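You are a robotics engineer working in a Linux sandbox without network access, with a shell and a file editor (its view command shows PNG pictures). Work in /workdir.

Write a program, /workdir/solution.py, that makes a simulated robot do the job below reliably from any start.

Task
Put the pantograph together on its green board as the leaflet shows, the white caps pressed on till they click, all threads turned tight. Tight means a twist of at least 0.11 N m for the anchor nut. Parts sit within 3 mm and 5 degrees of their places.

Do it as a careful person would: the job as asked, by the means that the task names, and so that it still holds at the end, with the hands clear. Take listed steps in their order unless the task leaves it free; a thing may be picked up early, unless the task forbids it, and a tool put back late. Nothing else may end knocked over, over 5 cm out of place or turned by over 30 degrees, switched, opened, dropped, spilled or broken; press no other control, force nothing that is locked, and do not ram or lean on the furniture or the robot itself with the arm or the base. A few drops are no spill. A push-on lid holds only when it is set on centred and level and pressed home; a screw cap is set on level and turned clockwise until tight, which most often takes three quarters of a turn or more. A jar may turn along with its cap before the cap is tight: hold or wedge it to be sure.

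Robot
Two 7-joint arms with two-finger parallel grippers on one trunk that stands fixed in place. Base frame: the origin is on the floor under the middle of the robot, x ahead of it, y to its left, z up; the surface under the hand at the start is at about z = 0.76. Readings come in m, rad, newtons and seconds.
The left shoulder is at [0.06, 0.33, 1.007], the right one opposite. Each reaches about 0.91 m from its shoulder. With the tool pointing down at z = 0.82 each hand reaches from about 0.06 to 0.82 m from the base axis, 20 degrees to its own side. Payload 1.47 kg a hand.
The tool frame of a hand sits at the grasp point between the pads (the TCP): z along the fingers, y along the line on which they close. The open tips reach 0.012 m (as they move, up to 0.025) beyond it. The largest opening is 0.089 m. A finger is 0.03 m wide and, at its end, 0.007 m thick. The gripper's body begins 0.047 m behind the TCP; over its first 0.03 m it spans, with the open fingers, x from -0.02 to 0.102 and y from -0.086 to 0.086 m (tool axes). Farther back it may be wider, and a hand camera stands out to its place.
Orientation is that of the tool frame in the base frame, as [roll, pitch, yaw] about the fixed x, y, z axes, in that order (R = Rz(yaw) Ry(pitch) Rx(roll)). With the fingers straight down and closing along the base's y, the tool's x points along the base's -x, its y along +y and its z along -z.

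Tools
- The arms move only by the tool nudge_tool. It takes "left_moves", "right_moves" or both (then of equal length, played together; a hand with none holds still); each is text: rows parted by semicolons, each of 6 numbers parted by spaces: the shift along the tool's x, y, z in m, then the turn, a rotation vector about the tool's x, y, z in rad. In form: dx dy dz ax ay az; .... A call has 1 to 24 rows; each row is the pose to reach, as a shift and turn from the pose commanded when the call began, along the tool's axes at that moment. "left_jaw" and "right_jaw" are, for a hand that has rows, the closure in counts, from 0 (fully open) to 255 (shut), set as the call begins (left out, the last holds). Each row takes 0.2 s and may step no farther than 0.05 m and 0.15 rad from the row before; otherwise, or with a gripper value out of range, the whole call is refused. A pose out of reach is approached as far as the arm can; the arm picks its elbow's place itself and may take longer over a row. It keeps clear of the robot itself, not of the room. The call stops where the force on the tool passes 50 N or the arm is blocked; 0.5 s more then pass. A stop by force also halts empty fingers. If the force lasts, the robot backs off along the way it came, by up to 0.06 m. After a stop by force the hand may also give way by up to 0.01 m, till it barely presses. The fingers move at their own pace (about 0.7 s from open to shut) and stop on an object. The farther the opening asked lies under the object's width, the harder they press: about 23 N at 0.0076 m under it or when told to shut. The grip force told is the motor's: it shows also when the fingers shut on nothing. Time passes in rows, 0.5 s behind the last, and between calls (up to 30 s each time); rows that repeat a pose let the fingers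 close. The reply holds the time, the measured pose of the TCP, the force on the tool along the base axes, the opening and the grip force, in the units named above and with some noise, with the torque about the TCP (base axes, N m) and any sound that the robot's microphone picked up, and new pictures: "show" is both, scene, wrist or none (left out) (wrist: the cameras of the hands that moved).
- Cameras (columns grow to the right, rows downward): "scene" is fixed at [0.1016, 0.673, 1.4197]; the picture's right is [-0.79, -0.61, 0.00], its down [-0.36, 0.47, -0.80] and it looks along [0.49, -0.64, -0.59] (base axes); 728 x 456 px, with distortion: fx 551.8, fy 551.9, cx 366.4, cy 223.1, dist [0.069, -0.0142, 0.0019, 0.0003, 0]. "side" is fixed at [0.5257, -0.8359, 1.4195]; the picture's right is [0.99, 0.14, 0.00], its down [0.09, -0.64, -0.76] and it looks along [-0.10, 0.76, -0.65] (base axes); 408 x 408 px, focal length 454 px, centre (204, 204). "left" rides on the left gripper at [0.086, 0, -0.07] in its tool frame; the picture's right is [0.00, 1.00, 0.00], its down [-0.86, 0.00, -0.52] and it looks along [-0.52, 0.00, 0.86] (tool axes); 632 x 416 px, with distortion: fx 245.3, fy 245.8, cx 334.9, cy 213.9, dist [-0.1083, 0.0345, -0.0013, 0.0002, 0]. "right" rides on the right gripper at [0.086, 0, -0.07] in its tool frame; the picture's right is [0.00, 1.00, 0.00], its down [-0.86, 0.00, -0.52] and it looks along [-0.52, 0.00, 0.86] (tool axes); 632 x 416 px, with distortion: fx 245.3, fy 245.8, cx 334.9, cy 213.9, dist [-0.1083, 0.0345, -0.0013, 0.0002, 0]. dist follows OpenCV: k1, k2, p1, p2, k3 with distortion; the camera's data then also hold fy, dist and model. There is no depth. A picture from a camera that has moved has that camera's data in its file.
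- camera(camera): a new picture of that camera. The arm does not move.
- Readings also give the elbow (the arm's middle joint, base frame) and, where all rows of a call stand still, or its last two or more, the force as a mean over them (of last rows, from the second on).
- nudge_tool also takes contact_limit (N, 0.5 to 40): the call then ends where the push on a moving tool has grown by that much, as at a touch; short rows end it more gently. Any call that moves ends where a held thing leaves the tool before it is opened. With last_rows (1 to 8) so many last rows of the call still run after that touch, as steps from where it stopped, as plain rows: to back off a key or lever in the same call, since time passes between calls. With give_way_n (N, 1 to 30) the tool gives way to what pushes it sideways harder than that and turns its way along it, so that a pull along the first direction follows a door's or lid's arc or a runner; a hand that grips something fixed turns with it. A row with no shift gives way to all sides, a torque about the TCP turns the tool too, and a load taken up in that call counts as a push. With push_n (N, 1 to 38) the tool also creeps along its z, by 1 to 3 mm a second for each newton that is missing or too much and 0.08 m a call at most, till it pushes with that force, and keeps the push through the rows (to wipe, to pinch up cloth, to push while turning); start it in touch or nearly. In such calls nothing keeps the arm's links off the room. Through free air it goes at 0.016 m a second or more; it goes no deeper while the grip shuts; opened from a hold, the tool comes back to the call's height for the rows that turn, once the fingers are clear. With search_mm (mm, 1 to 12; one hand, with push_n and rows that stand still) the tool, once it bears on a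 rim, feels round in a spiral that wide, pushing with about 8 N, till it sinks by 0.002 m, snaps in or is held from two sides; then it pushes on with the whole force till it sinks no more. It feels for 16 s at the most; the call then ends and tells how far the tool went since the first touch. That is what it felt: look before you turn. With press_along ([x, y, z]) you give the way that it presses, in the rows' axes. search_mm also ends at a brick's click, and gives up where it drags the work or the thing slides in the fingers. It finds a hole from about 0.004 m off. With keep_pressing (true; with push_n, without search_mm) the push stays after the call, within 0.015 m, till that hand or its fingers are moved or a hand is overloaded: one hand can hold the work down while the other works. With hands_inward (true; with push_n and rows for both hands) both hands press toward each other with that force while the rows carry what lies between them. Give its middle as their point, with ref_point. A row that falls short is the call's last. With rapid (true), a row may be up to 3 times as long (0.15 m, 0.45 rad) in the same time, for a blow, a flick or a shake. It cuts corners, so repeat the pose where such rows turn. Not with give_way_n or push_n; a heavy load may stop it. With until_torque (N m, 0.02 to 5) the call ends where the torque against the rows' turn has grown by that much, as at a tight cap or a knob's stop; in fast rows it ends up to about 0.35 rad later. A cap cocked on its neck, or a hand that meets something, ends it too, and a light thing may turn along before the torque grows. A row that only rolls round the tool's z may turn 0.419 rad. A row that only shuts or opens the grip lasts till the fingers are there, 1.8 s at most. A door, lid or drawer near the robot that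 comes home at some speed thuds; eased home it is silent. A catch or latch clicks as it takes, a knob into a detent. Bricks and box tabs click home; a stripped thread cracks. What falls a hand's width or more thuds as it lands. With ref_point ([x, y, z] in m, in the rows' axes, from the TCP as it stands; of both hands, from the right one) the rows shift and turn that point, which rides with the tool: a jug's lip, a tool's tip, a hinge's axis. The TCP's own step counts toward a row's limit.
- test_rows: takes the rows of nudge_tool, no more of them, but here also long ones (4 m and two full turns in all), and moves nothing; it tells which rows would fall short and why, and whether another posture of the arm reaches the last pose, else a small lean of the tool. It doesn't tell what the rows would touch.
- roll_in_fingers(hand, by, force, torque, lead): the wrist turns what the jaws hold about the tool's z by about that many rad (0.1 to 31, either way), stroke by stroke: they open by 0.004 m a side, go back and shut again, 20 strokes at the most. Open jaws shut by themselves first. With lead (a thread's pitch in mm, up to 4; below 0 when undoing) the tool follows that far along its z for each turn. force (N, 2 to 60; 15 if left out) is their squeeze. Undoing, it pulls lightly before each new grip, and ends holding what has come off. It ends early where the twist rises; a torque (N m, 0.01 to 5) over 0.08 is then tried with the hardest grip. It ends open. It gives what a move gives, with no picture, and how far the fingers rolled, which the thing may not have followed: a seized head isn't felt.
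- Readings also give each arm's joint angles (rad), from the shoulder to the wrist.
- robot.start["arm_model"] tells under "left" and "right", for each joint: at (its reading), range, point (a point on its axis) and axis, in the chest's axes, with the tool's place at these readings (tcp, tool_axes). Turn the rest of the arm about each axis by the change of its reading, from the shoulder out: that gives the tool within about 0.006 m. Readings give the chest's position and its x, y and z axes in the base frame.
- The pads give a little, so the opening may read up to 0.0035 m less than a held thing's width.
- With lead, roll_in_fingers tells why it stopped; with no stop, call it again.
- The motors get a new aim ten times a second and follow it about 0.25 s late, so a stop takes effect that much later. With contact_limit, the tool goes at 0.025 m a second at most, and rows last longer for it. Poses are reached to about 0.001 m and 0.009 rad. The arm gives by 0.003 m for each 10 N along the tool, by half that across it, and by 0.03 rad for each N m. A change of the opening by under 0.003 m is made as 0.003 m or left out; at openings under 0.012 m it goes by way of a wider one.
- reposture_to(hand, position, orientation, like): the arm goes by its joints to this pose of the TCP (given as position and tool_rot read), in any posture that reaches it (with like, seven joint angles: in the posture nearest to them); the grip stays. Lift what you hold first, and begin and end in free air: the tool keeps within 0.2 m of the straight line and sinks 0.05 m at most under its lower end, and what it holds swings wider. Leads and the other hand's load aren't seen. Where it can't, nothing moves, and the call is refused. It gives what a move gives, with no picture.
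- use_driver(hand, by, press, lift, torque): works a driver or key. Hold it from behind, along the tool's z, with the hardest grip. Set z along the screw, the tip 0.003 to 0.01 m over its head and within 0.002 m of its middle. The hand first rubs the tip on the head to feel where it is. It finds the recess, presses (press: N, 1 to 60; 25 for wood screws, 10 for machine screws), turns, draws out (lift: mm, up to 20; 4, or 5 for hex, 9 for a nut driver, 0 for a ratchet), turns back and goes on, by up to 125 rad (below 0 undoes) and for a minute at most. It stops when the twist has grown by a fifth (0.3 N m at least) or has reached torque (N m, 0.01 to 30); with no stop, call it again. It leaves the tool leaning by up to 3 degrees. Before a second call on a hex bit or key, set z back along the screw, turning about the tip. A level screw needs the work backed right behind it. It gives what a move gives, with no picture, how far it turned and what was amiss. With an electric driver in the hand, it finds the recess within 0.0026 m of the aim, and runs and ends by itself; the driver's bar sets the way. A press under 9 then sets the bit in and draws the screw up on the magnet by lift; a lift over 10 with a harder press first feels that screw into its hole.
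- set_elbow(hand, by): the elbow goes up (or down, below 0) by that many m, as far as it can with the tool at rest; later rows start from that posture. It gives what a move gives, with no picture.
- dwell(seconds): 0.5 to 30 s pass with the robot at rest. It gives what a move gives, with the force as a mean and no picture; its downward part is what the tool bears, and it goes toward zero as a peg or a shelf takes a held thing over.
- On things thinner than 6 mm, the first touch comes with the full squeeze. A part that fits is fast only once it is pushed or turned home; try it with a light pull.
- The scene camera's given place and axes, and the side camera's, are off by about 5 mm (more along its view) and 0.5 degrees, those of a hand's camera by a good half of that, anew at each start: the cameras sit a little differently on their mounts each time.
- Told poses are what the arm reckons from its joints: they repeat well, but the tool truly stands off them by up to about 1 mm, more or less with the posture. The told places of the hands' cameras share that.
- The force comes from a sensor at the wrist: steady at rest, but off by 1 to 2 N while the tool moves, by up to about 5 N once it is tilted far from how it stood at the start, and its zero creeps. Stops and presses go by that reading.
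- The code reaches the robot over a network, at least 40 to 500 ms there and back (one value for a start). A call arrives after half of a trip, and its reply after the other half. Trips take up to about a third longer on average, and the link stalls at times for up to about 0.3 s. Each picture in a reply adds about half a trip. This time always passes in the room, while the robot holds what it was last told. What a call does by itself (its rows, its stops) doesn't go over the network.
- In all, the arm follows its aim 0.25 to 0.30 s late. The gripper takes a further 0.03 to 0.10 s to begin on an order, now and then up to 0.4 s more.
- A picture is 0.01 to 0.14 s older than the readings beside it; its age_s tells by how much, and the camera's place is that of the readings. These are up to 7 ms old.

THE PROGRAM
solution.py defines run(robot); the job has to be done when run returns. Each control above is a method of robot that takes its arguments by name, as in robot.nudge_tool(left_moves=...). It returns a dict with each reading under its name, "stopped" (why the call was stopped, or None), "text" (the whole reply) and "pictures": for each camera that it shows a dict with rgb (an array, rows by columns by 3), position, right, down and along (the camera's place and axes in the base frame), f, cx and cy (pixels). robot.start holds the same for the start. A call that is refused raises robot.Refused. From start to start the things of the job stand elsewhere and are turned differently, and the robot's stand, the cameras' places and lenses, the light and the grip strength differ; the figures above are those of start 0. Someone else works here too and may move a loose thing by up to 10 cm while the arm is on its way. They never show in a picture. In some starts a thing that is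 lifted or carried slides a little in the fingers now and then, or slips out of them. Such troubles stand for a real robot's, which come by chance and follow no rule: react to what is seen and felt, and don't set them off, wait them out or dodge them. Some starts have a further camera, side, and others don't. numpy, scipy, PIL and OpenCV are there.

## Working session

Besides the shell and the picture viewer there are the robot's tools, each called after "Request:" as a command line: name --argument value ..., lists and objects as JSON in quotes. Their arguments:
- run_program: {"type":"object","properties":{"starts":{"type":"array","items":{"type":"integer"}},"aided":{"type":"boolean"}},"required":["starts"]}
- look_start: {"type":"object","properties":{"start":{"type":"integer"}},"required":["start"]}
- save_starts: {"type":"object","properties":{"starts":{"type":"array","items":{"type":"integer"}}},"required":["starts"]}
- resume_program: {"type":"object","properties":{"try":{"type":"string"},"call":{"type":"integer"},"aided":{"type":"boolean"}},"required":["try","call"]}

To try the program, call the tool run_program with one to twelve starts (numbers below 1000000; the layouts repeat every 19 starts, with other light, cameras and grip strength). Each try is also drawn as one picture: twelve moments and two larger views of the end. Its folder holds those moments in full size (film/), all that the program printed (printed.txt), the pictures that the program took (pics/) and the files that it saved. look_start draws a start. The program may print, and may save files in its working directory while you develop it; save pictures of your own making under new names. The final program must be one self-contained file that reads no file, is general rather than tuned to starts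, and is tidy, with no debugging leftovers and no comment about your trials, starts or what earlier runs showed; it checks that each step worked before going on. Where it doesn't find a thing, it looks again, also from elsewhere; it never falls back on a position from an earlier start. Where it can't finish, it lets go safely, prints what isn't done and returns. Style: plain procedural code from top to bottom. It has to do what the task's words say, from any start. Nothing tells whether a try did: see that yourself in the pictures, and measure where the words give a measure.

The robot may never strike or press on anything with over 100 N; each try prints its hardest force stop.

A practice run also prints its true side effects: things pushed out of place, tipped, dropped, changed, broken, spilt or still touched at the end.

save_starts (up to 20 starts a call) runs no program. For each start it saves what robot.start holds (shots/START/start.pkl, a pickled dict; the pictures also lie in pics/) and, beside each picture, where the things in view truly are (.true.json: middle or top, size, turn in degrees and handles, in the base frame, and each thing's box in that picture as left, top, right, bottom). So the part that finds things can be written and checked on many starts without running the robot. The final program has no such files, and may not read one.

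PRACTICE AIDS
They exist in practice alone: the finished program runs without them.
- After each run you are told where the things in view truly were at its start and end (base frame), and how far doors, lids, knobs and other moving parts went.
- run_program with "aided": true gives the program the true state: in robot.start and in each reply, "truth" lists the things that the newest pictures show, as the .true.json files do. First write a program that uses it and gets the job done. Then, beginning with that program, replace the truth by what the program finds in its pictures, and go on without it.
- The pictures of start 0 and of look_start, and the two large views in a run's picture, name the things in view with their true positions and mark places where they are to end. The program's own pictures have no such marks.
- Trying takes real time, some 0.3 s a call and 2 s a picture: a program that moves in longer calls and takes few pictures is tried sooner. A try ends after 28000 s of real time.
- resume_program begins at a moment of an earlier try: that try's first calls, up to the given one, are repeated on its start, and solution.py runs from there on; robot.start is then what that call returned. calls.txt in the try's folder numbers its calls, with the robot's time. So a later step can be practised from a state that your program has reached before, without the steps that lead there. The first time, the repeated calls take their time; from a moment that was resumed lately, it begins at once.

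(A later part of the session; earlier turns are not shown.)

```bash
cd /workdir; head -c 9000 runs/025_start25/printed.txt
```

```text
calibrated right 0.88 [4.3 2.0 -2.3 -2.6 -1.1 -1.2] [0.533 0.022 0.772] #8
calibrated left 0.86 [1.5 -2.2 1.7 1.2 -4.8 -2.1] [0.534 0.023 0.772] #16
survey board 0.73 [0.533 0.022 0.772] #29
arm long [0.51 0.355 0.777] 0.65 0.82 #29
arm long [0.51 0.405 0.777] 0.63 0.79 #29
arm short [0.509 0.255 0.778] 0.63 0.74 #29
arm short [0.51 0.305 0.778] 0.62 0.81 #29
  found long [0.51 0.355 0.777] 1.47 0.57 True #29
  found short [0.51 0.305 0.778] 1.43 1.14 True #29
  found long [0.51 0.405 0.777] 1.42 0.09 True #29
  found short [0.509 0.255 0.778] 1.37 11.16 True #29
  found cap [0.564 -0.175 0.773] 1.24 2.93 True #29
  found cap [0.67 -0.253 0.767] 1.16 1.09 True #29
  found tracer [0.465 -0.323 0.773] 1.16 1.09 True #29
  found cap [0.525 -0.252 0.773] 1.15 0.83 True #29
  found cap [0.391 -0.237 0.773] 1.14 0.45 True #29
  found ring [0.395 -0.315 0.77] 1.13 1.31 True #29
  found nut [0.493 -0.207 0.775] 1.12 0.88 True #29
  found holder [0.583 -0.342 0.773] 1.06 92.88 True #29
  found foot [0.565 -0.225 0.774] 1.03 1.79 True #29
  found foot [0.621 -0.366 0.774] 1.01 2.41 True #29
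  found foot [0.444 -0.207 0.773] 0.93 1.10 True #29
  found nut [0.38 -0.302 0.775] 0.88 62.55 False #29
  found ring [0.683 0.043 0.772] 0.86 108.72 False #29
  found cap [0.688 0.157 0.77] 0.83 63.33 False #29
  found holder [0.455 0.305 0.779] 0.75 148.91 False #29
  found nut [0.414 0.059 0.769] 0.73 65.73 False #29
  found ring [0.683 0.021 0.776] 0.71 59.76 False #29
  found holder [0.455 0.254 0.78] 0.70 27.46 False #29
  found ring [0.631 0.11 0.78] 0.70 71.83 False #29
  found cap [0.68 0.006 0.777] 0.69 109.03 False #29
  found holder [0.443 0.406 0.782] 0.68 155.83 False #29
  found foot [0.677 -0.357 0.779] 0.68 122.07 False #29
  found holder [0.407 0.406 0.783] 0.66 34.10 False #29
  found ring [0.633 0.142 0.779] 0.66 84.88 False #29
  found ring [0.693 -0.075 0.773] 0.65 91.51 False #29
  found ring [0.682 -0.031 0.773] 0.63 57.42 False #29
  found holder [0.441 0.354 0.783] 0.62 25.40 False #29
  found ring [0.629 0.095 0.778] 0.62 70.87 False #29
  found cap [0.689 0.331 0.77] 0.62 75.74 False #29
  found holder [0.474 0.405 0.783] 0.61 177.96 False #29
  found tracer [0.74 0.406 0.786] 0.60 56.59 False #29
  found holder [0.545 0.406 0.782] 0.60 163.73 False #29
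  found holder [0.615 0.405 0.781] 0.57 27.70 False #29
  found nut [0.56 0.304 0.779] 0.55 80.56 False #29
  found holder [0.507 0.404 0.785] 0.54 10.52 False #29
  found holder [0.563 0.255 0.785] 0.54 5.85 False #29
  found holder [0.541 0.356 0.777] 0.52 48.85 False #29
  found cap [0.769 0.12 0.771] 0.52 54.09 False #29
  found nut [0.468 0.356 0.773] 0.51 100.49 False #29
  found holder [0.579 0.405 0.786] 0.49 2.82 False #29
  found nut [0.613 0.353 0.772] 0.48 51.69 False #29
  found nut [0.501 0.356 0.778] 0.46 113.57 False #29
  found nut [0.57 0.358 0.777] 0.45 30.19 False #29
inspect foot 0.94 [0.565 -0.225 0.774] 1.55 [0.13 0.13 0.13] #32
   level -0.83 #32
PLAN foot left right 0.65 [0.0 0.0 23.9] 0.00 45.00 0.00 172.80 #32
hover foot [-0.9 -0.1 -0.1] 0.69 #33
gripped foot [0.5 0.3 0.9] 0.45 21.70 28.2 #34
   board 0.90 0.06 [-0.8 1.0 0.3] [-0.1 -0.6 3.3] #35
   in hand [-2.0 -0.2 1.5] [0.4 -20.7 0.0] 0.69 #35
   board 0.59 0.06 [0.1 -0.1 0.0] [-1.6 -0.5 1.2] #36
   in hand [-0.2 -0.0 0.4] [0.2 -1.4 0.0] 0.60 #36
   touch [0.4 -5.8 3.0] [-0.1 0.0 0.5] #36
   eased [0.4 -5.7 3.0] [-0.2 -0.4 2.6] #36
foot left: the right hand fell short of a pose
survey board 0.57 [0.534 0.022 0.772] #48
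arm long [0.51 0.405 0.777] 0.66 0.79 #48
arm long [0.51 0.355 0.777] 0.64 0.84 #48
arm short [0.509 0.255 0.777] 0.64 0.76 #48
arm short [0.51 0.305 0.777] 0.63 0.79 #48
  found long [0.51 0.355 0.777] 1.48 0.44 True #48
  found long [0.51 0.405 0.777] 1.45 0.66 True #48
  found short [0.51 0.305 0.777] 1.42 1.79 True #48
  found short [0.509 0.255 0.777] 1.41 2.97 True #48
  found tracer [0.465 -0.323 0.773] 1.22 1.47 True #48
  found cap [0.391 -0.237 0.773] 1.20 1.06 True #48
  found cap [0.564 -0.175 0.773] 1.20 2.16 True #48
  found nut [0.493 -0.207 0.775] 1.20 0.44 True #48
  found cap [0.525 -0.252 0.773] 1.19 0.41 True #48
  found cap [0.67 -0.253 0.767] 1.13 1.95 True #48
  found ring [0.395 -0.315 0.771] 1.11 3.19 True #48
  found foot [0.444 -0.207 0.774] 1.07 2.28 True #48
  found foot [0.621 -0.366 0.773] 1.06 1.78 True #48
  found holder [0.583 -0.342 0.774] 1.05 89.90 True #48
  found foot [0.542 0.087 0.777] 0.97 131.33 True #48
  found cap [0.686 0.141 0.772] 0.92 123.03 False #48
  found holder [0.405 0.406 0.781] 0.76 27.76 False #48
  found cap [0.348 -0.454 0.766] 0.75 64.11 False #48
  found ring [0.686 0.327 0.773] 0.74 114.32 False #48
  found ring [0.683 0.003 0.774] 0.72 126.82 False #48
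  found ring [0.681 0.046 0.774] 0.67 130.91 False #48
  found nut [0.658 0.051 0.773] 0.65 114.51 False #48
  found ring [0.631 0.117 0.786] 0.65 77.32 False #48
  found ring [0.686 0.293 0.773] 0.65 114.47 False #48
  found holder [0.407 0.355 0.777] 0.64 46.83 False #48
  found holder [0.507 0.405 0.781] 0.63 162.73 False #48
  found ring [0.632 0.151 0.781] 0.63 117.24 False #48
  found cap [0.686 -0.07 0.772] 0.62 51.94 False #48
  found holder [0.44 0.405 0.783] 0.62 24.11 False #48
  found foot [0.682 -0.348 0.781] 0.61 143.97 False #48
  found holder [0.478 0.405 0.783] 0.61 17.95 False #48
  found holder [0.561 0.304 0.781] 0.61 38.17 False #48
  found ring [0.629 0.097 0.779] 0.59 62.56 False #48
  found holder [0.562 0.255 0.783] 0.56 29.86 False #48
  found holder [0.509 0.253 0.783] 0.55 2.22 False #48
  found nut [0.618 0.402 0.77] 0.55 117.55 False #48
  found foot [0.674 -0.386 0.781] 0.54 109.91 False #48
  found nut [0.435 0.358 0.779] 0.54 100.71 False #48
  found holder [0.617 0.356 0.78] 0.54 35.83 False #48
  found holder [0.548 0.406 0.783] 0.53 169.25 False #48
  found nut [0.586 0.404 0.783] 0.52 52.62 False #48
  found holder [0.507 0.306 0.78] 0.52 155.81 False #48
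  found nut [0.505 0.355 0.786] 0.48 62.49 False #48
  found nut [0.535 0.357 0.778] 0.47 70.93 False #48
foot left: the right hand fell short of a pose
survey board 0.75 [0.534 0.023 0.772] #63
arm long [0.51 0.355 0.777] 0.67 0.81 #63
arm long [0.51 0.405 0.776] 0.53 0.79 #63
arm short [0.51 0.305 0.778] 0.64 0.81 #63
arm short [0.509 0.255 0.777] 0.64 0.76 #63
  found long [0.51 0.355 0.777] 1.48 1.26 True #63
  found short [0.51 0.305 0.778] 1.46 2.46 True #63
  found short [0.509 0.255 0.777] 1.40 1.49 True #63
  found long [0.51 0.405 0.776] 1.32 0.66 True #63
  found cap [0.525 -0.252 0.773] 1.23 0.71 True #63
  found cap [0.564 -0.175 0.773] 1.20 1.51 True #63
  found cap [0.391 -0.237 0.773] 1.19 2.31 True #63
  found tracer [0.465 -0.323 0.773] 1.15 2.12 True #63
  found nut [0.493 -0.207 0.775] 1.13 1.32 True #63
  found cap [0.67 -0.253 0.767] 1.11 1.23 True #63
  found ring [0.395 -0.315 0.771] 1.09 0.95 True #63
  found holder [0.583 -0.342 0.774] 1.07 91.25 True #63
  found foot [0.621 -0.366 0.774] 1.04 0.69 True #63
  found foot [0.541 0.087 0.777] 1.02 15.39 True #63
  found foot [0.444 -0.207 0.773] 0.99 1.43 True #63
  found ring [0.684 0.042 0.771] 0.88 115.59 False #63
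  found ring [0.683 0.002 0.771] 0.85 113.60 False #63
  found cap [0.688 0.154 0.77] 0.84 63.94 False #63
  found ring [0.684 0.022 0.773] 0.84 56.92 False #63
  found ring [0.682 0.011 0.774] 0.81 64.34 False #63
  found holder [0.456 0.254 0.782] 0.76 19.69 False #63
  found nut [0.418 -0.004 0.782] 0.73 112.28 False #63
  found foot [0.676 -0.375 0.772] 0.72 59.86 False #63
  found holder [0.406 0.405 0.783] 0.72 144.34 False #63
  found ring [0.632 0.14 0.78] 0.69 111.54 False #63
  found holder [0.405 0.356 0.781] 0.68 30.10 False #63
  found ring [0.686 0.328 0.773] 0.67 70.92 False #63
  found ring [0.629 0.095 0.781] 0.67 112.47 False #63
  found cap [0.691 -0.073 0.77] 0.66 89.95 False #63
  found ring [0.351 -0.506 0.77] 0.66 64.75 False #63
  found holder [0.44 0.354 0.78] 0.64 33.14 False #63
  found holder [0.456 0.308 0.786] 0.64 147.09 False #63
  found holder [0.444 0.406 0.784] 0.62 22.51 False #63
  found ring [0.626 0.109 0.78] 0.62 117.54 False #63
  found holder [0.541 0.404 0.782] 0.60 158.52 False #63
  found holder [0.613 0.406 0.786] 0.56 43.46 False #63
  found nut [0.56 0.257 0.777] 0.55 49.68 False #63
  found holder [0.561 0.304 0.782] 0.53 33.69 False #63
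  found nut [0.518 0.253 0.779] 0.52 60.09 False #63
  found ring [0.774 0.202 0.787] 0.51 129.37 False #63
  found holder [0.506 0.356 0.778] 0.51 50.02 False #63
  found nut [0.615 0.352 0.775] 0.50 115.47 False #63
  found nut [0.47 0.357 0.783] 0.49 97.52 False #63
  found holder [0.579 0.356 0.785] 0.48 3.23 False #63
  found nut [0.537 0.356 0.778] 0.48 65.48 False #63
  found ring [0.766 0.131 0.782] 0.47 129.21 False #63
foot left: the right hand fell short of a pose
survey board 0.71 [0.534 0.023 0.772] #78
arm long [0.51 0.405 0.777] 0.66 0.78 #78
arm long [0.51 0.355 0.777] 0.61 0.81 #78
arm short [0.509
```

```bash
cd /workdir; cat src/20_camera.py src/25_colour.py src/30_board.py
```

```text
# ---------------------------------------------------------------- pictures

def finger_boxes(width):
    """Boxes round the fingers and their links, in the tool frame."""
    half, tip = width / 2, tip_reach(width)
    right = [((-0.015, 0.015), (half, half + 0.007), (tip - 0.04, tip)),
             ((-0.009, 0.009), (half, half + 0.012), (tip - 0.04, tip - 0.004)),
             ((-0.017, 0.017), (half - 0.002, half + 0.022), (tip - 0.065, tip - 0.033)),
             ((-0.017, 0.017), (0.012, half * 0.6 + 0.06), (-0.08, tip - 0.05))]
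    return right + [(x, (-y[1], -y[0]), z) for x, y, z in right]


def make_view(picture, hand=None, width=FULL_OPENING):
    """A picture with its camera; for a hand's camera also the tool's pose and the fingers' mask."""
    rgb = picture["rgb"].astype(np.float32)
    view = {"hand": hand, "rgb": cv2.GaussianBlur(rgb, (0, 0), 0.7),
            "focal": np.array([picture["f"], picture.get("fy", picture["f"])]),
            "centre": np.array([picture["cx"], picture["cy"]]),
            "dist": np.array(picture.get("dist", np.zeros(5)), float),
            "told": (np.array(picture["position"], float),
                     nearest_turn(np.array([picture[k] for k in ("right", "down", "along")], float))),
            "width": width}
    view["place"], view["axes"] = view["told"]
    view["clear"] = np.ones(rgb.shape[:2], np.uint8)
    if hand:
        view["tool_axes"] = view["axes"].T @ CAMERA_AXES
        view["tool"] = view["place"] - view["tool_axes"] @ CAMERA_AT
        apply_mount(view)
    return view


def apply_mount(view):
    """Correct a hand's camera by the measured error of its mount."""
    mount, (place, axes) = STATE["mount"][view["hand"]], view["told"]
    view["place"], view["axes"] = place + mount[:3] @ axes, turn(-mount[3:]) @ axes
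    view["clear"] = np.ones_like(view["clear"])
    for box in finger_boxes(view["width"]) + [((-0.03, 0.037), (-0.06, 0.06), (-0.075, -0.047))]:
        corners = box_corners(box)
        edges = np.linspace(corners[:, None], corners[None], 5).reshape(-1, 3)
        pixels, ahead = project(view, view["tool"] + edges @ view["tool_axes"].T)
        cv2.fillConvexPoly(view["clear"], cv2.convexHull(pixels[ahead].round().astype(np.int32)), 0)
    view["clear"] = cv2.erode(view["clear"], np.ones((3, 3), np.uint8))


def project(view, points):
    """Pixels of points, and which of the points lie in the lens's field."""
    local = (points - view["place"]) @ view["axes"].T
    depth = np.maximum(local[..., 2], 1e-3)
    x, y = np.clip(local[..., 0] / depth, -3, 3), np.clip(local[..., 1] / depth, -3, 3)
    k1, k2, p1, p2, k3 = view["dist"]
    r2 = x * x + y * y
    gain = 1 + r2 * (k1 + r2 * (k2 + r2 * k3))
    pixels = np.stack([x * gain + 2 * p1 * x * y + p2 * (r2 + 2 * x * x),
                       y * gain + 2 * p2 * x * y + p1 * (r2 + 2 * y * y)], -1)
    return pixels * view["focal"] + view["centre"], (local[..., 2] > 0.01) & (r2 < 4)


def sample(image, pixels, method=cv2.INTER_LINEAR):
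    """The image's values at any array of pixels; zero outside."""
    count = pixels.size // 2
    grid = np.zeros((-(-max(count, 1) // 1024) * 1024, 2), np.float32)
    grid[:count] = pixels.reshape(-1, 2)
    values = cv2.remap(image, grid.reshape(-1, 1024, 2), None, method)
    return values.reshape(-1, *image.shape[2:])[:count].reshape(*pixels.shape[:-1], *image.shape[2:])


def seen_at(view, image, points):
    """The image's values at points of the room, and which points the camera has in sight."""
    pixels, ahead = project(view, points)
    return sample(image, pixels), ahead & (sample(view["clear"], pixels, cv2.INTER_NEAREST) > 0)


def plane_grid(middle, half, z, cell):
    xs, ys = (np.arange(m - h, m + h, cell) for m, h in zip(middle[:2], np.broadcast_to(half, 2)))
    return np.stack([*np.meshgrid(xs, ys, indexing="ij"), np.full((len(xs), len(ys)), z)], -1)


def across_contour(view, points, tangents, outwards, reach):
    """Search lines across a contour, in half-pixel steps. Returns their pixels, the direction
    in the room that they follow, the size of a pixel there, and which lines are in sight."""
    normals = unit(np.cross(tangents, points - view["place"]))
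    normals *= np.where(dot(normals, outwards) < 0, -1, 1)[..., None]
    pixels, ahead = project(view, points)
    step = project(view, points + normals * 0.1 * MM)[0] - pixels
    size = 0.1 * MM / (length(step) + 1e-9)
    lines = pixels[..., None, :] + unit(step)[..., None, :] * np.arange(-reach, reach + 0.1, 0.5)[:, None]
    middle = 2 * reach
    clear = sample(view["clear"], lines[..., [middle - 4, middle, middle + 4], :], cv2.INTER_NEAREST)
    return lines, normals, size, ahead & clear.all(-1)


def peak(scores):
    """Where each row of scores is highest, in pixels from its middle, and how high."""
    index = scores[..., 1:-1].argmax(-1)[..., None] + 1
    before, top, after = (np.take_along_axis(scores, index + k, -1)[..., 0] for k in (-1, 0, 1))
    fine = np.clip(0.5 * (before - after) / np.minimum(before - 2 * top + after, -1e-6), -1, 1)
    return (index[..., 0] + fine - (scores.shape[-1] - 1) / 2) / 2, top


def find_edges(view, contour, reach):
    """Match a contour to the picture. Each of its points names the colour step it shows, from
    inside to outside. Returns points, normals, offsets along them, pixel sizes and which count."""
    points, tangents, outwards, colours = contour
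    lines, normals, size, in_sight = across_contour(view, points, tangents, outwards, reach + 1)
    values = np.einsum("nkc,nc->nk", sample(view["rgb"], lines, cv2.INTER_CUBIC), colours)
    offset, strength = peak(values[:, 2:] - values[:, :-2])
    keep = in_sight & (size < 1.6 * MM)
    found = (strength > 3) & (np.abs(offset) < reach)
    return points[keep], normals[keep], (offset * size)[keep], size[keep], found[keep]


def circle_contour(centre, radius, colour, count=28):
    out = flat(np.linspace(0, 2 * np.pi, count, endpoint=False))
    return centre + radius * out, np.cross(UP, out), out, np.tile(colour, (count, 1))


def line_contour(a, b, out, colour, count):
    points = np.linspace(a, b, count)
    return points, *(np.tile(v, (count, 1)) for v in (unit(b - a), out, colour))


def join(contours):
    return tuple(np.concatenate(column) for column in zip(*contours))


def only(contour, keep):
    return tuple(column[keep] for column in contour)


def placed(contour, origin, axes):
    points, tangents, outwards, colours = contour
    return origin + points @ axes.T, tangents @ axes.T, outwards @ axes.T, colours


def last_view(hand):
    return make_view(STATE["reply"]["pictures"][hand], hand, opening(hand))


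def look(hand):
    """Come to rest and take a picture with this hand's camera."""
    hold_still(hand, 3, show="wrist")
    return last_view(hand)


# ---------------------------------------------------------------- colours

# Ranges of log(red / green), log(blue / green), log(blue / red) and log(green), each taken
# against the colour of the board, so that the light and the camera's cast drop out.
ANY = (-9, 9)
PALETTE = {"mat": ((-0.15, 0.22), (0.12, 0.6), (0.04, 9), ANY),
           "board": ((-0.2, 0.15), (-0.25, 0.1), ANY, ANY),
           "grey": ((0.15, 0.48), (-0.08, 0.35), (-0.42, 0.03), ANY),
           "black": ((0.15, 0.48), (-0.08, 0.35), (-0.42, 0.03), (-9, 0.2)),
           "white": ((0.15, 0.48), (-0.08, 0.35), (-0.42, 0.05), (0.05, 9)),
           "red": ((0.62, 9), (-0.15, 0.4), ANY, ANY),
           "yellow": ((0.28, 0.68), (-9, -0.33), ANY, ANY),
           "lattice": ((0.72, 9), (-9, -0.3), ANY, ANY),
           "wood": ((0.42, 0.68), (-0.55, -0.1), ANY, ANY)}
COLOUR_OF = {"foot": "black", "tracer": "red", "cap": "white", "ring": "white", "nut": "yellow",
             "holder": "yellow", "long": "wood", "short": "wood"}


def colour_map(view, colour):
    """How well each pixel of a hand camera's view has that colour, from 0 to 1."""
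    if colour not in view:
        red, green, blue = cv2.split(np.log(view["rgb"] + 6) - STATE["tint"][view["hand"]])
        inside = [np.minimum(value - low, high - value) * sharpness for value, (low, high), sharpness
                  in zip((red - green, blue - green, blue - red, green), PALETTE[colour], (14, 14, 14, 5))]
        view[colour] = np.clip(np.min(inside, 0) + 0.5, 0, 1)
    return view[colour]


def colour_votes(views, colour, points):
    """The mean of a colour at points of the room, over the views that have them in sight."""
    total, count = 0.0, 0.3
    for view in views:
        value, in_sight = seen_at(view, colour_map(view, colour), points)
        total, count = total + value * in_sight, count + in_sight
    return (total / count).astype(np.float32)


def measure_tint(views):
    grid = board_point(plane_grid([0, 0], BOARD_HALF - 0.01, 0, 5 * MM))
    colours = [rgb[in_sight] for rgb, in_sight in (seen_at(view, view["rgb"], grid) for view in views)]
    STATE["tint"][views[0]["hand"]] = np.log(np.percentile(np.concatenate(colours), 60, axis=0) + 6).astype(np.float32)


# ---------------------------------------------------------------- the board

BRIGHTER = np.ones(3) / np.sqrt(3)
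TO_CLOTH = np.array([0.0, 0.28, -1.0])


def greenness(rgb):
    logs = np.log(rgb + 8)
    return ((logs[..., 1] - logs[..., 0] > 0.17) & (logs[..., 1] - logs[..., 2] > 0.06)
            & (logs[..., 1] - logs[..., 2] < 0.55)).astype(np.float32)


def board_point(local):
    origin, axes = STATE["board"]
    return origin + np.asarray(local) @ axes.T


def on_board(points):
    origin, axes = STATE["board"]
    return (np.asarray(points) - origin) @ axes


def local_seat(step):
    """The pose, in the board's frame, of the part that this step fits."""
    _, spots, height = STEPS[step]
    first, last = SPOTS[spots[0]], SPOTS[spots[-1]]
    return (first + last) / 2 + UP * height * MM, turn(UP * bearing(last - first))


def seat(step):
    origin, axes = local_seat(step)
    return board_point(origin), STATE["board"][1] @ axes


def board_contour(view):
    """The edges of the board, its posts, its empty recesses and its arms that face this camera."""
    eye, done, parts = on_board(view["place"]), STATE["done"], []
    for axis in (0, 1):
        for side in (-1, 1):
            out, along = np.eye(3)[axis] * side, np.eye(3)[1 - axis] * (BOARD_HALF[1 - axis] - 3 * MM)
            middle = out * BOARD_HALF[axis] - UP * BOARD_THICK * (eye @ out > BOARD_HALF[axis])
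            parts.append(line_contour(middle - along, middle + along, out, TO_CLOTH, 50))
    if "arm 1" not in done:
        parts.append(circle_contour(SPOTS["anchor"] + UP * ANCHOR_HEIGHT, POST_RADIUS, [-0.8, -0.5, 0.2]))
    if "arm 3" not in done:
        parts.append(circle_contour(SPOTS["boss"] + UP * BOSS_HEIGHT, POST_RADIUS, -BRIGHTER))
    for name in RECESSES:
        if f"foot {name}" not in done:
            rim = circle_contour(SPOTS[name], RECESS_RADIUS, BRIGHTER, 40)
            parts.append(only(rim, dot(unit(rim[0] - eye), rim[2]) > 0.12))
    for step in done:
        if STEPS[step][0] in ARM_HOLES:
            origin, axes = local_seat(step)
            edges = placed(arm_contour(STEPS[step][0], (eye - origin) @ axes), origin, axes)
            nearest = np.min([length((edges[0] - spot)[:, :2]) for spot in SPOTS.values()], 0)
            parts.append(only(edges, nearest > 13 * MM))
    return placed(join(parts), *STATE["board"])


def best_rectangle(evidence, cell, half, rim):
    """Where a rectangle best covers the evidence, with none on a rim round it: score, cell and yaw."""
    size = np.arange(-int((length(half) + rim) / cell), int((length(half) + rim) / cell) + 1) * cell
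    around = np.stack(np.meshgrid(size, size, [0], indexing="ij"), -1)[:, :, 0]
    best = (-np.inf, None, None)
    for yaw in np.arange(-np.pi / 2, np.pi / 2, 0.04):
        beyond = (np.abs(around @ turn(UP * yaw))[..., :2] - half).max(-1)
        inside, outside = beyond < 0, (beyond >= 0) & (beyond < rim)
        mask = (inside / inside.sum() - 0.7 * outside / outside.sum()).astype(np.float32)
        scores = cv2.filter2D(evidence, -1, mask, borderType=cv2.BORDER_CONSTANT)
        index = np.unravel_index(scores.argmax(), scores.shape)
        best = max(best, (scores[index], index, yaw), key=lambda entry: entry[0])
    return best


def spot_board(views):
    """A rough pose of the board, from the green that the views show on its plane."""
    grid = plane_grid([0.58, 0.0], [0.42, 0.6], TABLE_Z + BOARD_THICK, 4 * MM)
    total, count = 0.0, 0.3
    for view in views:
        green, in_sight = seen_at(view, greenness(view["rgb"]), grid)
        total, count = total + green * in_sight, count + in_sight
    evidence = ((total - 0.4 * (count - 0.3)) / count).astype(np.float32)
    score, index, yaw = best_rectangle(evidence, 4 * MM, BOARD_HALF, 0.02)
    if score < 0.15:
        raise Setback("the board is not in sight")
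    STATE["board"] = grid[index], turn(UP * yaw)


def orient_board(views):
    """Of the two ways round, take the one with the white boss and the brass post in place."""
    origin, axes = STATE["board"]
    disc = circle_contour(np.zeros(3), 7 * MM, BRIGHTER)[0]
    scores = []
    for way in (axes, axes @ turn(UP * np.pi)):
        green = [np.zeros(1)]
        for name, height in (("anchor", ANCHOR_HEIGHT), ("boss", BOSS_HEIGHT)):
            for view in views:
                rgb, in_sight = seen_at(view, view["rgb"], origin + (SPOTS[name] + UP * height + disc) @ way.T)
                green.append(greenness(rgb)[in_sight] - 0.5)
        scores.append((np.concatenate(green).sum(), way))
    STATE["board"] = origin, min(scores, key=lambda entry: entry[0])[1]


def fit_board(views, reaches=(5, 3, 2), mount=False):
    """Refine the board's pose on its edges and, if asked, the mount of the views' camera too.
    Returns the share of edges found and how well the worst direction is pinned down."""
    hand = views[0]["hand"]
    loose = 1e-6 if not mount else 1.0
    spread = np.array([0.02, 0.02, 1e-6 if mount else 0.5 * MM, 0.0015, 0.0015, 0.1,
                       *[0.01 * loose] * 3, *[0.01 * loose] * 3])
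    for reach in reaches:
        origin, axes = STATE["board"]
        rows, wanted, weights, expected = [], [], [], 0
        for view in views:
            points, normals, offsets, size, found = find_edges(view, board_contour(view), reach)
            own = -np.c_[normals @ view["axes"].T, np.cross(points - view["place"], normals) @ view["axes"].T]
            rows.append(np.c_[normals, np.cross(points - origin, normals), own * mount][found])
            wanted.append(offsets[found])
            weights.append(1 / (0.6 * size[found]))
            expected += len(found)
        drift = np.r_[0, 0, origin[2] - TABLE_Z - BOARD_THICK, swing(UP, axes[:, 2])[:2], np.zeros(7)]
        step, met, normal = robust_step(np.concatenate(rows), np.concatenate(wanted), np.concatenate(weights),
                                        np.diag(1 / spread), -drift / spread, 0.35 * reach)
        STATE["board"] = origin + step[:3], turn(step[3:6]) @ axes
        if mount:
            STATE["mount"][hand] = STATE["mount"][hand] + step[6:]
            for view in views:
                apply_mount(view)
    doubt = np.sqrt(np.diag(np.linalg.inv(normal)))
    return met.sum() / max(expected, 60), max(doubt[0], doubt[1], 0.1 * doubt[5])
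```

```bash
cd /workdir; cat src/50_parts.py src/55_find.py
```

```text
# ---------------------------------------------------------------- the shapes of the small parts

# Each is a stack of cylinders (from, to, radius) up its axis, from the middle of the widest one.
SHAPES = {kind: np.array(stack) * MM for kind, stack in {
    "foot": [(-7, 7, 11), (7, 25, 2.4)],
    "tracer": [(-7, 7, 11), (7, 25, 2.4)],
    "cap": [(-6.5, 6.5, 9)],
    "nut": [(-3.5, 3.5, 11), (-8.5, -3.5, 6)],
    "ring": [(-5.5, 5.5, 13)],
    "holder": [(-8, 8, 7), (-19, -8, 2.4), (-22.5, -19, 1.8), (-25, -22.5, 0.6), (8, 23, 2.8)]}.items()}
BORES = {"cap": [(-6.5 * MM, 2.4 * MM)], "nut": [(-8.5 * MM, 2.2 * MM), (3.5 * MM, 2.2 * MM)],
         "ring": [(-5.5 * MM, 2.7 * MM), (5.5 * MM, 2.7 * MM)]}
ARM_HOLES = {"long": np.linspace(-103.1, 103.1, 7) * MM, "short": np.linspace(-51.55, 51.55, 3) * MM}
ARM_HALF = {"long": np.array([113.1, 8, 2.5]) * MM, "short": np.array([61.55, 8, 2.5]) * MM}


def ray_hits(shape, points, rays, nearest):
    """Whether rays, in a part's own frame, pass through it beyond that distance."""
    a = rays[..., 0] ** 2 + rays[..., 1] ** 2 + 1e-12
    b = points[..., 0] * rays[..., 0] + points[..., 1] * rays[..., 1]
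    c = points[..., 0] ** 2 + points[..., 1] ** 2
    climb = np.where(np.abs(rays[..., 2]) < 1e-9, 1e-9, rays[..., 2])
    hit = False
    for low, high, radius in shape:
        root = np.sqrt(np.maximum(b * b - a * (c - radius ** 2), 0))
        ends = (low - points[..., 2]) / climb, (high - points[..., 2]) / climb
        enter = np.maximum(np.maximum((-b - root) / a, np.minimum(*ends)), nearest)
        hit = hit | (np.minimum((-b + root) / a, np.maximum(*ends)) > enter)
    return hit


def part_contour(kind, base, axis, eye, spacing=1.5 * MM):
    """The edges of a part seen from the eye, for one pose or an array of poses.
    Returns points, tangents, outward directions, which are in sight and which are outline."""
    shape = SHAPES[kind]
    along = dot(eye - base, axis)[..., None]
    towards = eye - base - along * axis
    across = length(towards)[..., None]
    frame = np.stack([unit(towards), np.cross(axis, unit(towards)), axis], -2)
    zero = 0 * across
    rims = [(z, radius, side) for low, high, radius in shape for z, side in ((low, -1), (high, 1))
            if not any(z in other[:2] and other[2] > radius for other in shape)]
    pieces = []
    for z, radius, side in rims + [(z, radius, 0) for z, radius in BORES.get(kind, [])]:
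        count = int(2 * np.pi * radius / spacing / 2) * 2 + 2
        out = flat(zero + (np.arange(count) + 0.5) * 2 * np.pi / count)
        pieces.append((radius * out + UP * z, np.cross(UP, out), out + UP * side))
    for low, high, radius in shape:
        heights = np.arange(low + spacing / 2, high, spacing)
        for side in (-1, 1):
            out = flat(side * np.arccos(np.minimum(radius / (across + 1e-9), 1)) + 0 * heights)
            pieces.append((radius * out + UP * heights[:, None], UP + 0 * out, out))
    points, tangents, outwards = (np.concatenate(column, -2) for column in zip(*pieces))
    rays = unit(np.stack([across, zero, along], -1) - points)
    normals = unit(np.cross(tangents, rays))
    normals *= np.where(dot(normals, outwards) < 0, -1, 1)[..., None]
    visible = ~ray_hits(shape, points + 0.02 * MM * outwards, rays, 0.2 * MM)
    outline = visible & ~ray_hits(shape, points + 0.7 * MM * normals, rays, -1.0)
    return base[..., None, :] + points @ frame, tangents @ frame, normals @ frame, visible, outline


def find_any_edges(view, points, tangents, outwards, reach):
    """Like find_edges, for edges whose colours aren't known; the nearer of two equal ones wins."""
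    lines, normals, size, in_sight = across_contour(view, points, tangents, outwards, reach + 1)
    values = np.maximum(sample(view["rgb"], lines, cv2.INTER_CUBIC), 1)
    steps, light_steps = (length(v[:, 2:] - v[:, :-2]) for v in (values, values ** 1.9))
    away = np.linspace(-1, 1, steps.shape[1])
    summit = light_steps >= ndimage.maximum_filter1d(light_steps, 3, axis=1)
    index = (np.sqrt(steps) * summit * (1 - 0.6 * away ** 2))[:, 1:-1].argmax(1) + 1
    offset, _ = peak(light_steps * (np.abs(np.arange(steps.shape[1]) - index[:, None]) <= 1))
    strength = steps[np.arange(len(index)), index]
    trust = np.clip(strength / 12, 0, 1) * (strength > 3) * (np.abs(offset) < reach)
    return points[in_sight], normals[in_sight], (offset * size)[in_sight], size[in_sight], trust[in_sight]


def arm_contour(kind, eye):
    """The outline and the holes of a wooden arm, in its own frame like the eye."""
    half, parts = ARM_HALF[kind], []
    for run, first, second in ((0, 1, 2), (1, 2, 0), (2, 0, 1)):
        along = np.eye(3)[run] * (half[run] - 1.5 * MM)
        for a, b in product((-1, 1), repeat=2):
            out = a * np.eye(3)[first] + b * np.eye(3)[second]
            if (a * eye[first] > half[first]) != (b * eye[second] > half[second]):
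                parts.append(line_contour(out * half - along, out * half + along, out, [-0.9, -0.3, 0.3],
                                          (32, 8, 2)[run]))
    for x in ARM_HOLES[kind]:
        hole = np.array([x, 0, half[2] * np.sign(eye[2])])
        if abs(unit(eye - hole)[2]) > 0.25:
            parts.append(circle_contour(hole, 2.75 * MM, [0.75, 0.65, 0], 14))
    return join(parts)


def edges_of(kind, pose, view, reach, floor=0.0):
    """A part's edges matched to a view, but for those that are sunk under the floor."""
    origin, axes = pose
    if kind in ARM_HOLES:
        return find_edges(view, placed(arm_contour(kind, (view["place"] - origin) @ axes), *pose), reach)
    points, tangents, outwards, visible, _ = part_contour(kind, origin, axes[:, 2], view["place"], MM)
    visible &= points[:, 2] > floor
    return find_any_edges(view, points[visible], tangents[visible], outwards[visible], reach)


def fit_pose(kind, pose, views, spread, frame=np.eye(3), reaches=(4, 3, 2, 2), floor=0.0):
    """Refine a part's pose on its edges. The spread tells how far it may be off, along and about
    the frame's axes; a seventh unknown takes up the blur that swells or shrinks an outline.
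    Returns the pose and the share of its edges that are in place."""
    origin, axes = pose
    prior = np.eye(7)
    prior[:6, :6] = np.kron(np.eye(2), frame.T)
    prior /= np.r_[spread, 0.3 * MM][:, None]
    for reach in reaches:
        points, normals, offsets, size, trust = join(edges_of(kind, (origin, axes), view, reach, floor)
                                                     for view in views)
        drift = np.r_[origin - pose[0], turn_of(axes @ pose[1].T), 0]
        rows, weights = np.c_[normals, np.cross(points - origin, normals), np.ones(len(size))], trust / (0.8 * size)
        step, _, _ = robust_step(rows, offsets, weights, prior, -prior @ drift, 0.5 * reach)
        origin, axes = origin + step[:3], turn(step[3:6]) @ axes
    in_place = trust / (1 + ((offsets - rows @ step) / size) ** 2)
    return (origin, axes), in_place.sum() / max(len(trust), 30)


# ---------------------------------------------------------------- finding the parts

def disc(radius):
    """A round kernel; the radius is in cells."""
    size = np.arange(-int(radius), int(radius) + 1)
    return (np.hypot(size[:, None], size) <= radius).astype(np.float32)


def upright(axis):
    """The frame whose z is this axis."""
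    return turn(swing(UP, axis))


def tilt_of(pose):
    return np.arccos(np.clip(pose[1][2, 2], -1, 1))


def depth_below(kind, axes):
    """How far the lowest point of a small part with this axis lies under its middle."""
    rise = axes[..., 2]
    return np.max([radius * np.sqrt(np.maximum(1 - rise ** 2, 0)) - end * rise
                   for low, high, radius in SHAPES[kind] for end in (low, high)], 0)


def body_colour(kind):
    """Black and white both glint and shade, so outlines go by their common grey."""
    return "grey" if COLOUR_OF[kind] in ("black", "white") else COLOUR_OF[kind]


def spot_blobs(views, colour, middle, half):
    """Middles of round patches of a colour on the table that the views agree on, the clearest first."""
    cell = 1.5 * MM
    inner = disc(6.5 * MM / cell)
    rim = disc(21 * MM / cell) - np.pad(disc(15.5 * MM / cell), 4)
    grids = np.array([plane_grid(middle, half, TABLE_Z + z * MM, cell) for z in (7, 12, 17, 22)])
    votes = colour_votes(views, colour, grids)
    filled, around = (np.array([cv2.filter2D(layer, -1, kernel / kernel.sum()) for layer in votes])
                      for kernel in (inner, rim))
    ground = sum(colour_votes(views, name, grids[0]) for name in ("mat", "board", "yellow", "lattice"))
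    scores = (filled - 0.7 * around) * (filled > 0.55) * (cv2.filter2D(ground, -1, rim / rim.sum()) > 0.4)
    tops = (scores >= ndimage.maximum_filter(scores, (7, 13, 13))) & (scores > (0.42 if colour == "yellow" else 0.55))
    blobs = []
    for point in grids[tops][np.argsort(-scores[tops])]:
        if all(length((point - other)[:2]) > 14 * MM for other in blobs):
            blobs.append(point)
    return blobs


def edge_maps(view):
    """For eight directions, how strong an edge that runs that way is near each pixel, from 0 to 1."""
    if "edges" not in view:
        gx, gy = (cv2.Sobel(view["rgb"], -1, k, 1 - k, scale=0.125) for k in (1, 0))
        xx, xy, yy = dot(gx, gx), dot(gx, gy), dot(gy, gy)
        size = np.sqrt(xx + yy)
        across = [(xx * s * s - 2 * xy * s * c + yy * c * c) / (size ** 2 + 1e-3) for c, s, _ in flat(np.arange(8) * np.pi / 8)]
        view["edges"] = np.array([cv2.GaussianBlur(share ** 2 * size / (size + 5), (0, 0), 0.8) for share in across], np.float32)
    return view["edges"]


def inner_points(kind):
    """Points inside a small part with the colour that each shows and its weight."""
    low, high, radius = SHAPES[kind][0]
    rim = flat(np.arange(8) * np.pi / 4) * (radius - 2 * MM)
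    pieces = [(np.r_[rim + UP * (low + 2 * MM), rim + UP * (high - 2 * MM)], body_colour(kind), 0.5)]
    return pieces + [(UP * np.linspace(start + 2 * MM, end - 2 * MM, 4)[:, None], "grey", 0.2)
                     for start, end, thickness in SHAPES[kind] if 2 * MM < thickness < 3 * MM]


def resting_poses(kind, middle, views, count):
    """The likeliest distinct poses of a small part resting on the ground near a middle; the first is upright."""
    index = np.arange(300 * (count > 1)) + 0.5
    rise = 1 - index / 150
    axes = np.r_[[UP], flat(index * 2.39996) * np.sqrt(1 - rise ** 2)[:, None] + UP * rise[:, None]]
    frames = np.array([upright(axis) for axis in axes])
    origins = middle * [1, 1, 0] + UP * (LEVELS[1] + depth_below(kind, axes))[:, None]
    shifts = np.array([plane_grid([0, 0], 7.5 * MM, z - LEVELS[1], 1.5 * MM) for z in LEVELS]).reshape(-1, 3)
    scores = np.zeros((len(axes), len(shifts)))
    for view in views:
        height, width = view["clear"].shape
        steps = project(view, origins[0] + shifts)[0] - project(view, origins[0])[0]
        steps = steps.round().astype(int) @ [1, width]

        def gather(maps, points, layers, weights):
            pixels = project(view, points)[0].round().astype(int)
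            weights = weights * seen_at(view, view["clear"], points)[1] / weights.sum(1, keepdims=True)
            cells = (layers * height * width + pixels @ [1, width])[..., None] + steps
            return np.einsum("aps,ap->as", maps.take(cells, mode="clip") - 0.35, weights.astype(np.float32))

        points, tangents, _, visible, _ = part_contour(kind, origins, axes, view["place"], 4 * MM)
        run = project(view, points + tangents * MM)[0] - project(view, points)[0]
        scores += gather(edge_maps(view), points, np.round(bearing(run) * 8 / np.pi).astype(int) % 8, visible)
        for points, colour, weight in inner_points(kind):
            points = origins[:, None] + points @ frames.transpose(0, 2, 1)
            scores += weight * gather(colour_map(view, colour), points, 0, np.ones(points.shape[:2]))
    poses = []
    for _ in range(count):
        way = scores.max(1).argmax() if poses else 0
        poses.append((origins[way] + shifts[scores[way].argmax()], frames[way]))
        scores[axes @ axes[way] > 0.97] = -np.inf
    return poses


def likeness(kind, pose, edges, views):
    """How surely a small part lies in this pose: its edges are in place, its colour fills its
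    outline and ends there, and it rests on something."""
    origin, axes = pose
    fill = spill = 0.0
    for view in views:
        points, _, outwards, _, outline = part_contour(kind, origin, axes[:, 2], view["place"], 2 * MM)
        body = outline & (length(np.cross(points - origin, axes[:, 2])) > 5 * MM)
        points, outwards = points[body], outwards[body]
        inside = np.r_[points - 2.5 * MM * outwards, (points + origin) / 2]
        fill += np.mean(np.multiply(*seen_at(view, colour_map(view, COLOUR_OF[kind]), inside)))
        spill += np.mean(seen_at(view, colour_map(view, body_colour(kind)), points + 3 * MM * outwards)[0])
    gap = np.abs(origin[2] - depth_below(kind, axes[:, 2]) - LEVELS).min()
    return edges + 0.5 * (fill - spill) / (len(views) + 0.5) - min(0.15, 0.03 * max(0, gap / MM - 1.5))


def settle(kind, middle, views, count):
    """The pose of a small part of this kind near this middle that fits the views best, and how well."""
    fits = [fit_pose(kind, pose, views, [3 * MM] * 3 + [0.2] * 3, reaches=(3, 3, 2, 2))
            for pose in resting_poses(kind, middle, views, count)]
    return max(((pose, likeness(kind, pose, edges, views)) for pose, edges in fits), key=lambda fit: fit[1])


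def settle_arm(kind, pose, views):
    """The pose of an arm near this one, flat or on its edge, that fits the views best, and how well."""
    axes = turn(UP * bearing(pose[1][:, 0])) @ turn([0, -np.arcsin(pose[1][2, 0]), 0])
    return max((fit_pose(kind, (pose[0], axes @ turn([roll, 0, 0])), views, [5 * MM] * 3 + [0.1, 0.1, 0.1],
                         reaches=(6, 5, 4, 3, 2, 2)) for roll in (0, np.pi / 2)), key=lambda fit: fit[1])


def spot_arms(views, middle, half):
    """The arms that lie loose round this middle, from the colour of their wood."""
    cell = 2.5 * MM
    grids = np.array([plane_grid(middle, half, TABLE_Z + z * MM, cell) for z in (10, 18, 26, 34)])
    votes = colour_votes(views, "wood", grids)
    evidence, arms = votes.max(0), []

    def covered(kind, pose, margin):
        return (np.abs((grids[0] - pose[0]) @ turn(UP * bearing(pose[1][:, 0]))) < ARM_HALF[kind] + margin)[..., :2].all(-1)

    for step in STATE["done"]:
        if STEPS[step][0] in ARM_HALF:
            evidence[covered(STEPS[step][0], seat(step), 5 * MM)] = 0.15
    for kind in ("long", "long", "short", "short"):
        score, index, yaw = best_rectangle(evidence, cell, ARM_HALF[kind][:2], 6 * MM)
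        pose = grids[0][index], turn(UP * yaw)
        layer = votes[:, covered(kind, pose, 0)].sum(1).argmax()
        pose, edges = settle_arm(kind, (grids[layer][index] - UP * 2.5 * MM, pose[1]), views)
        note('arm', kind, pose[0], score, edges)  #D
        if score > 0.25 and edges > 0.45:
            arms.append({"kind": kind, "pose": pose, "score": edges + score})
            evidence[covered(kind, pose, 5 * MM)] = 0.15
    return arms


def fine_edges(kind, pose, views):
    """How far the views bear out the details that tell a part's ends apart: bore, boss or point."""
    points, _, offsets, size, trust = join(edges_of(kind, pose, view, 2) for view in views)
    fine = length(np.cross(points - pose[0], pose[1][:, 2])) < SHAPES[kind][0][2] - MM
    return (trust / (1 + (offsets / size) ** 2) - 0.4)[fine].sum()


def right_way_round(kind, pose, views):
    flipped = pose[0], pose[1] * [1, -1, -1]
    if kind == "ring":
        return pose if pose[1][2, 2] > 0 else flipped
    if kind in ("foot", "tracer"):
        return pose
    fits = [fit_pose(kind, way, views, [2 * MM] * 3 + [0.1] * 3, reaches=(3, 2, 2))[0] for way in (pose, flipped)]
    note('  ends', kind, [fine_edges(kind, way, views) for way in fits])  #D
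    return max(fits, key=lambda way: fine_edges(kind, way, views))


def identify(colour, middle, views):
    """The small part of this colour that best explains the views near this middle. Most stand upright."""
    views = [view for view in views if seen_at(view, view["clear"], middle[None])[1][0]]
    best = {"kind": None, "score": 0.0}
    for count in (1, 8):
        for kind in SHAPES:
            if body_colour(kind) == colour and len(views) > 1:
                pose, score = settle(kind, middle, views, count)
                best = max(best, {"kind": kind, "pose": pose, "score": score}, key=lambda part: part["score"])
        if best["score"] > 1.08 and tilt_of(best["pose"]) < 0.06:
            break
    return best
```

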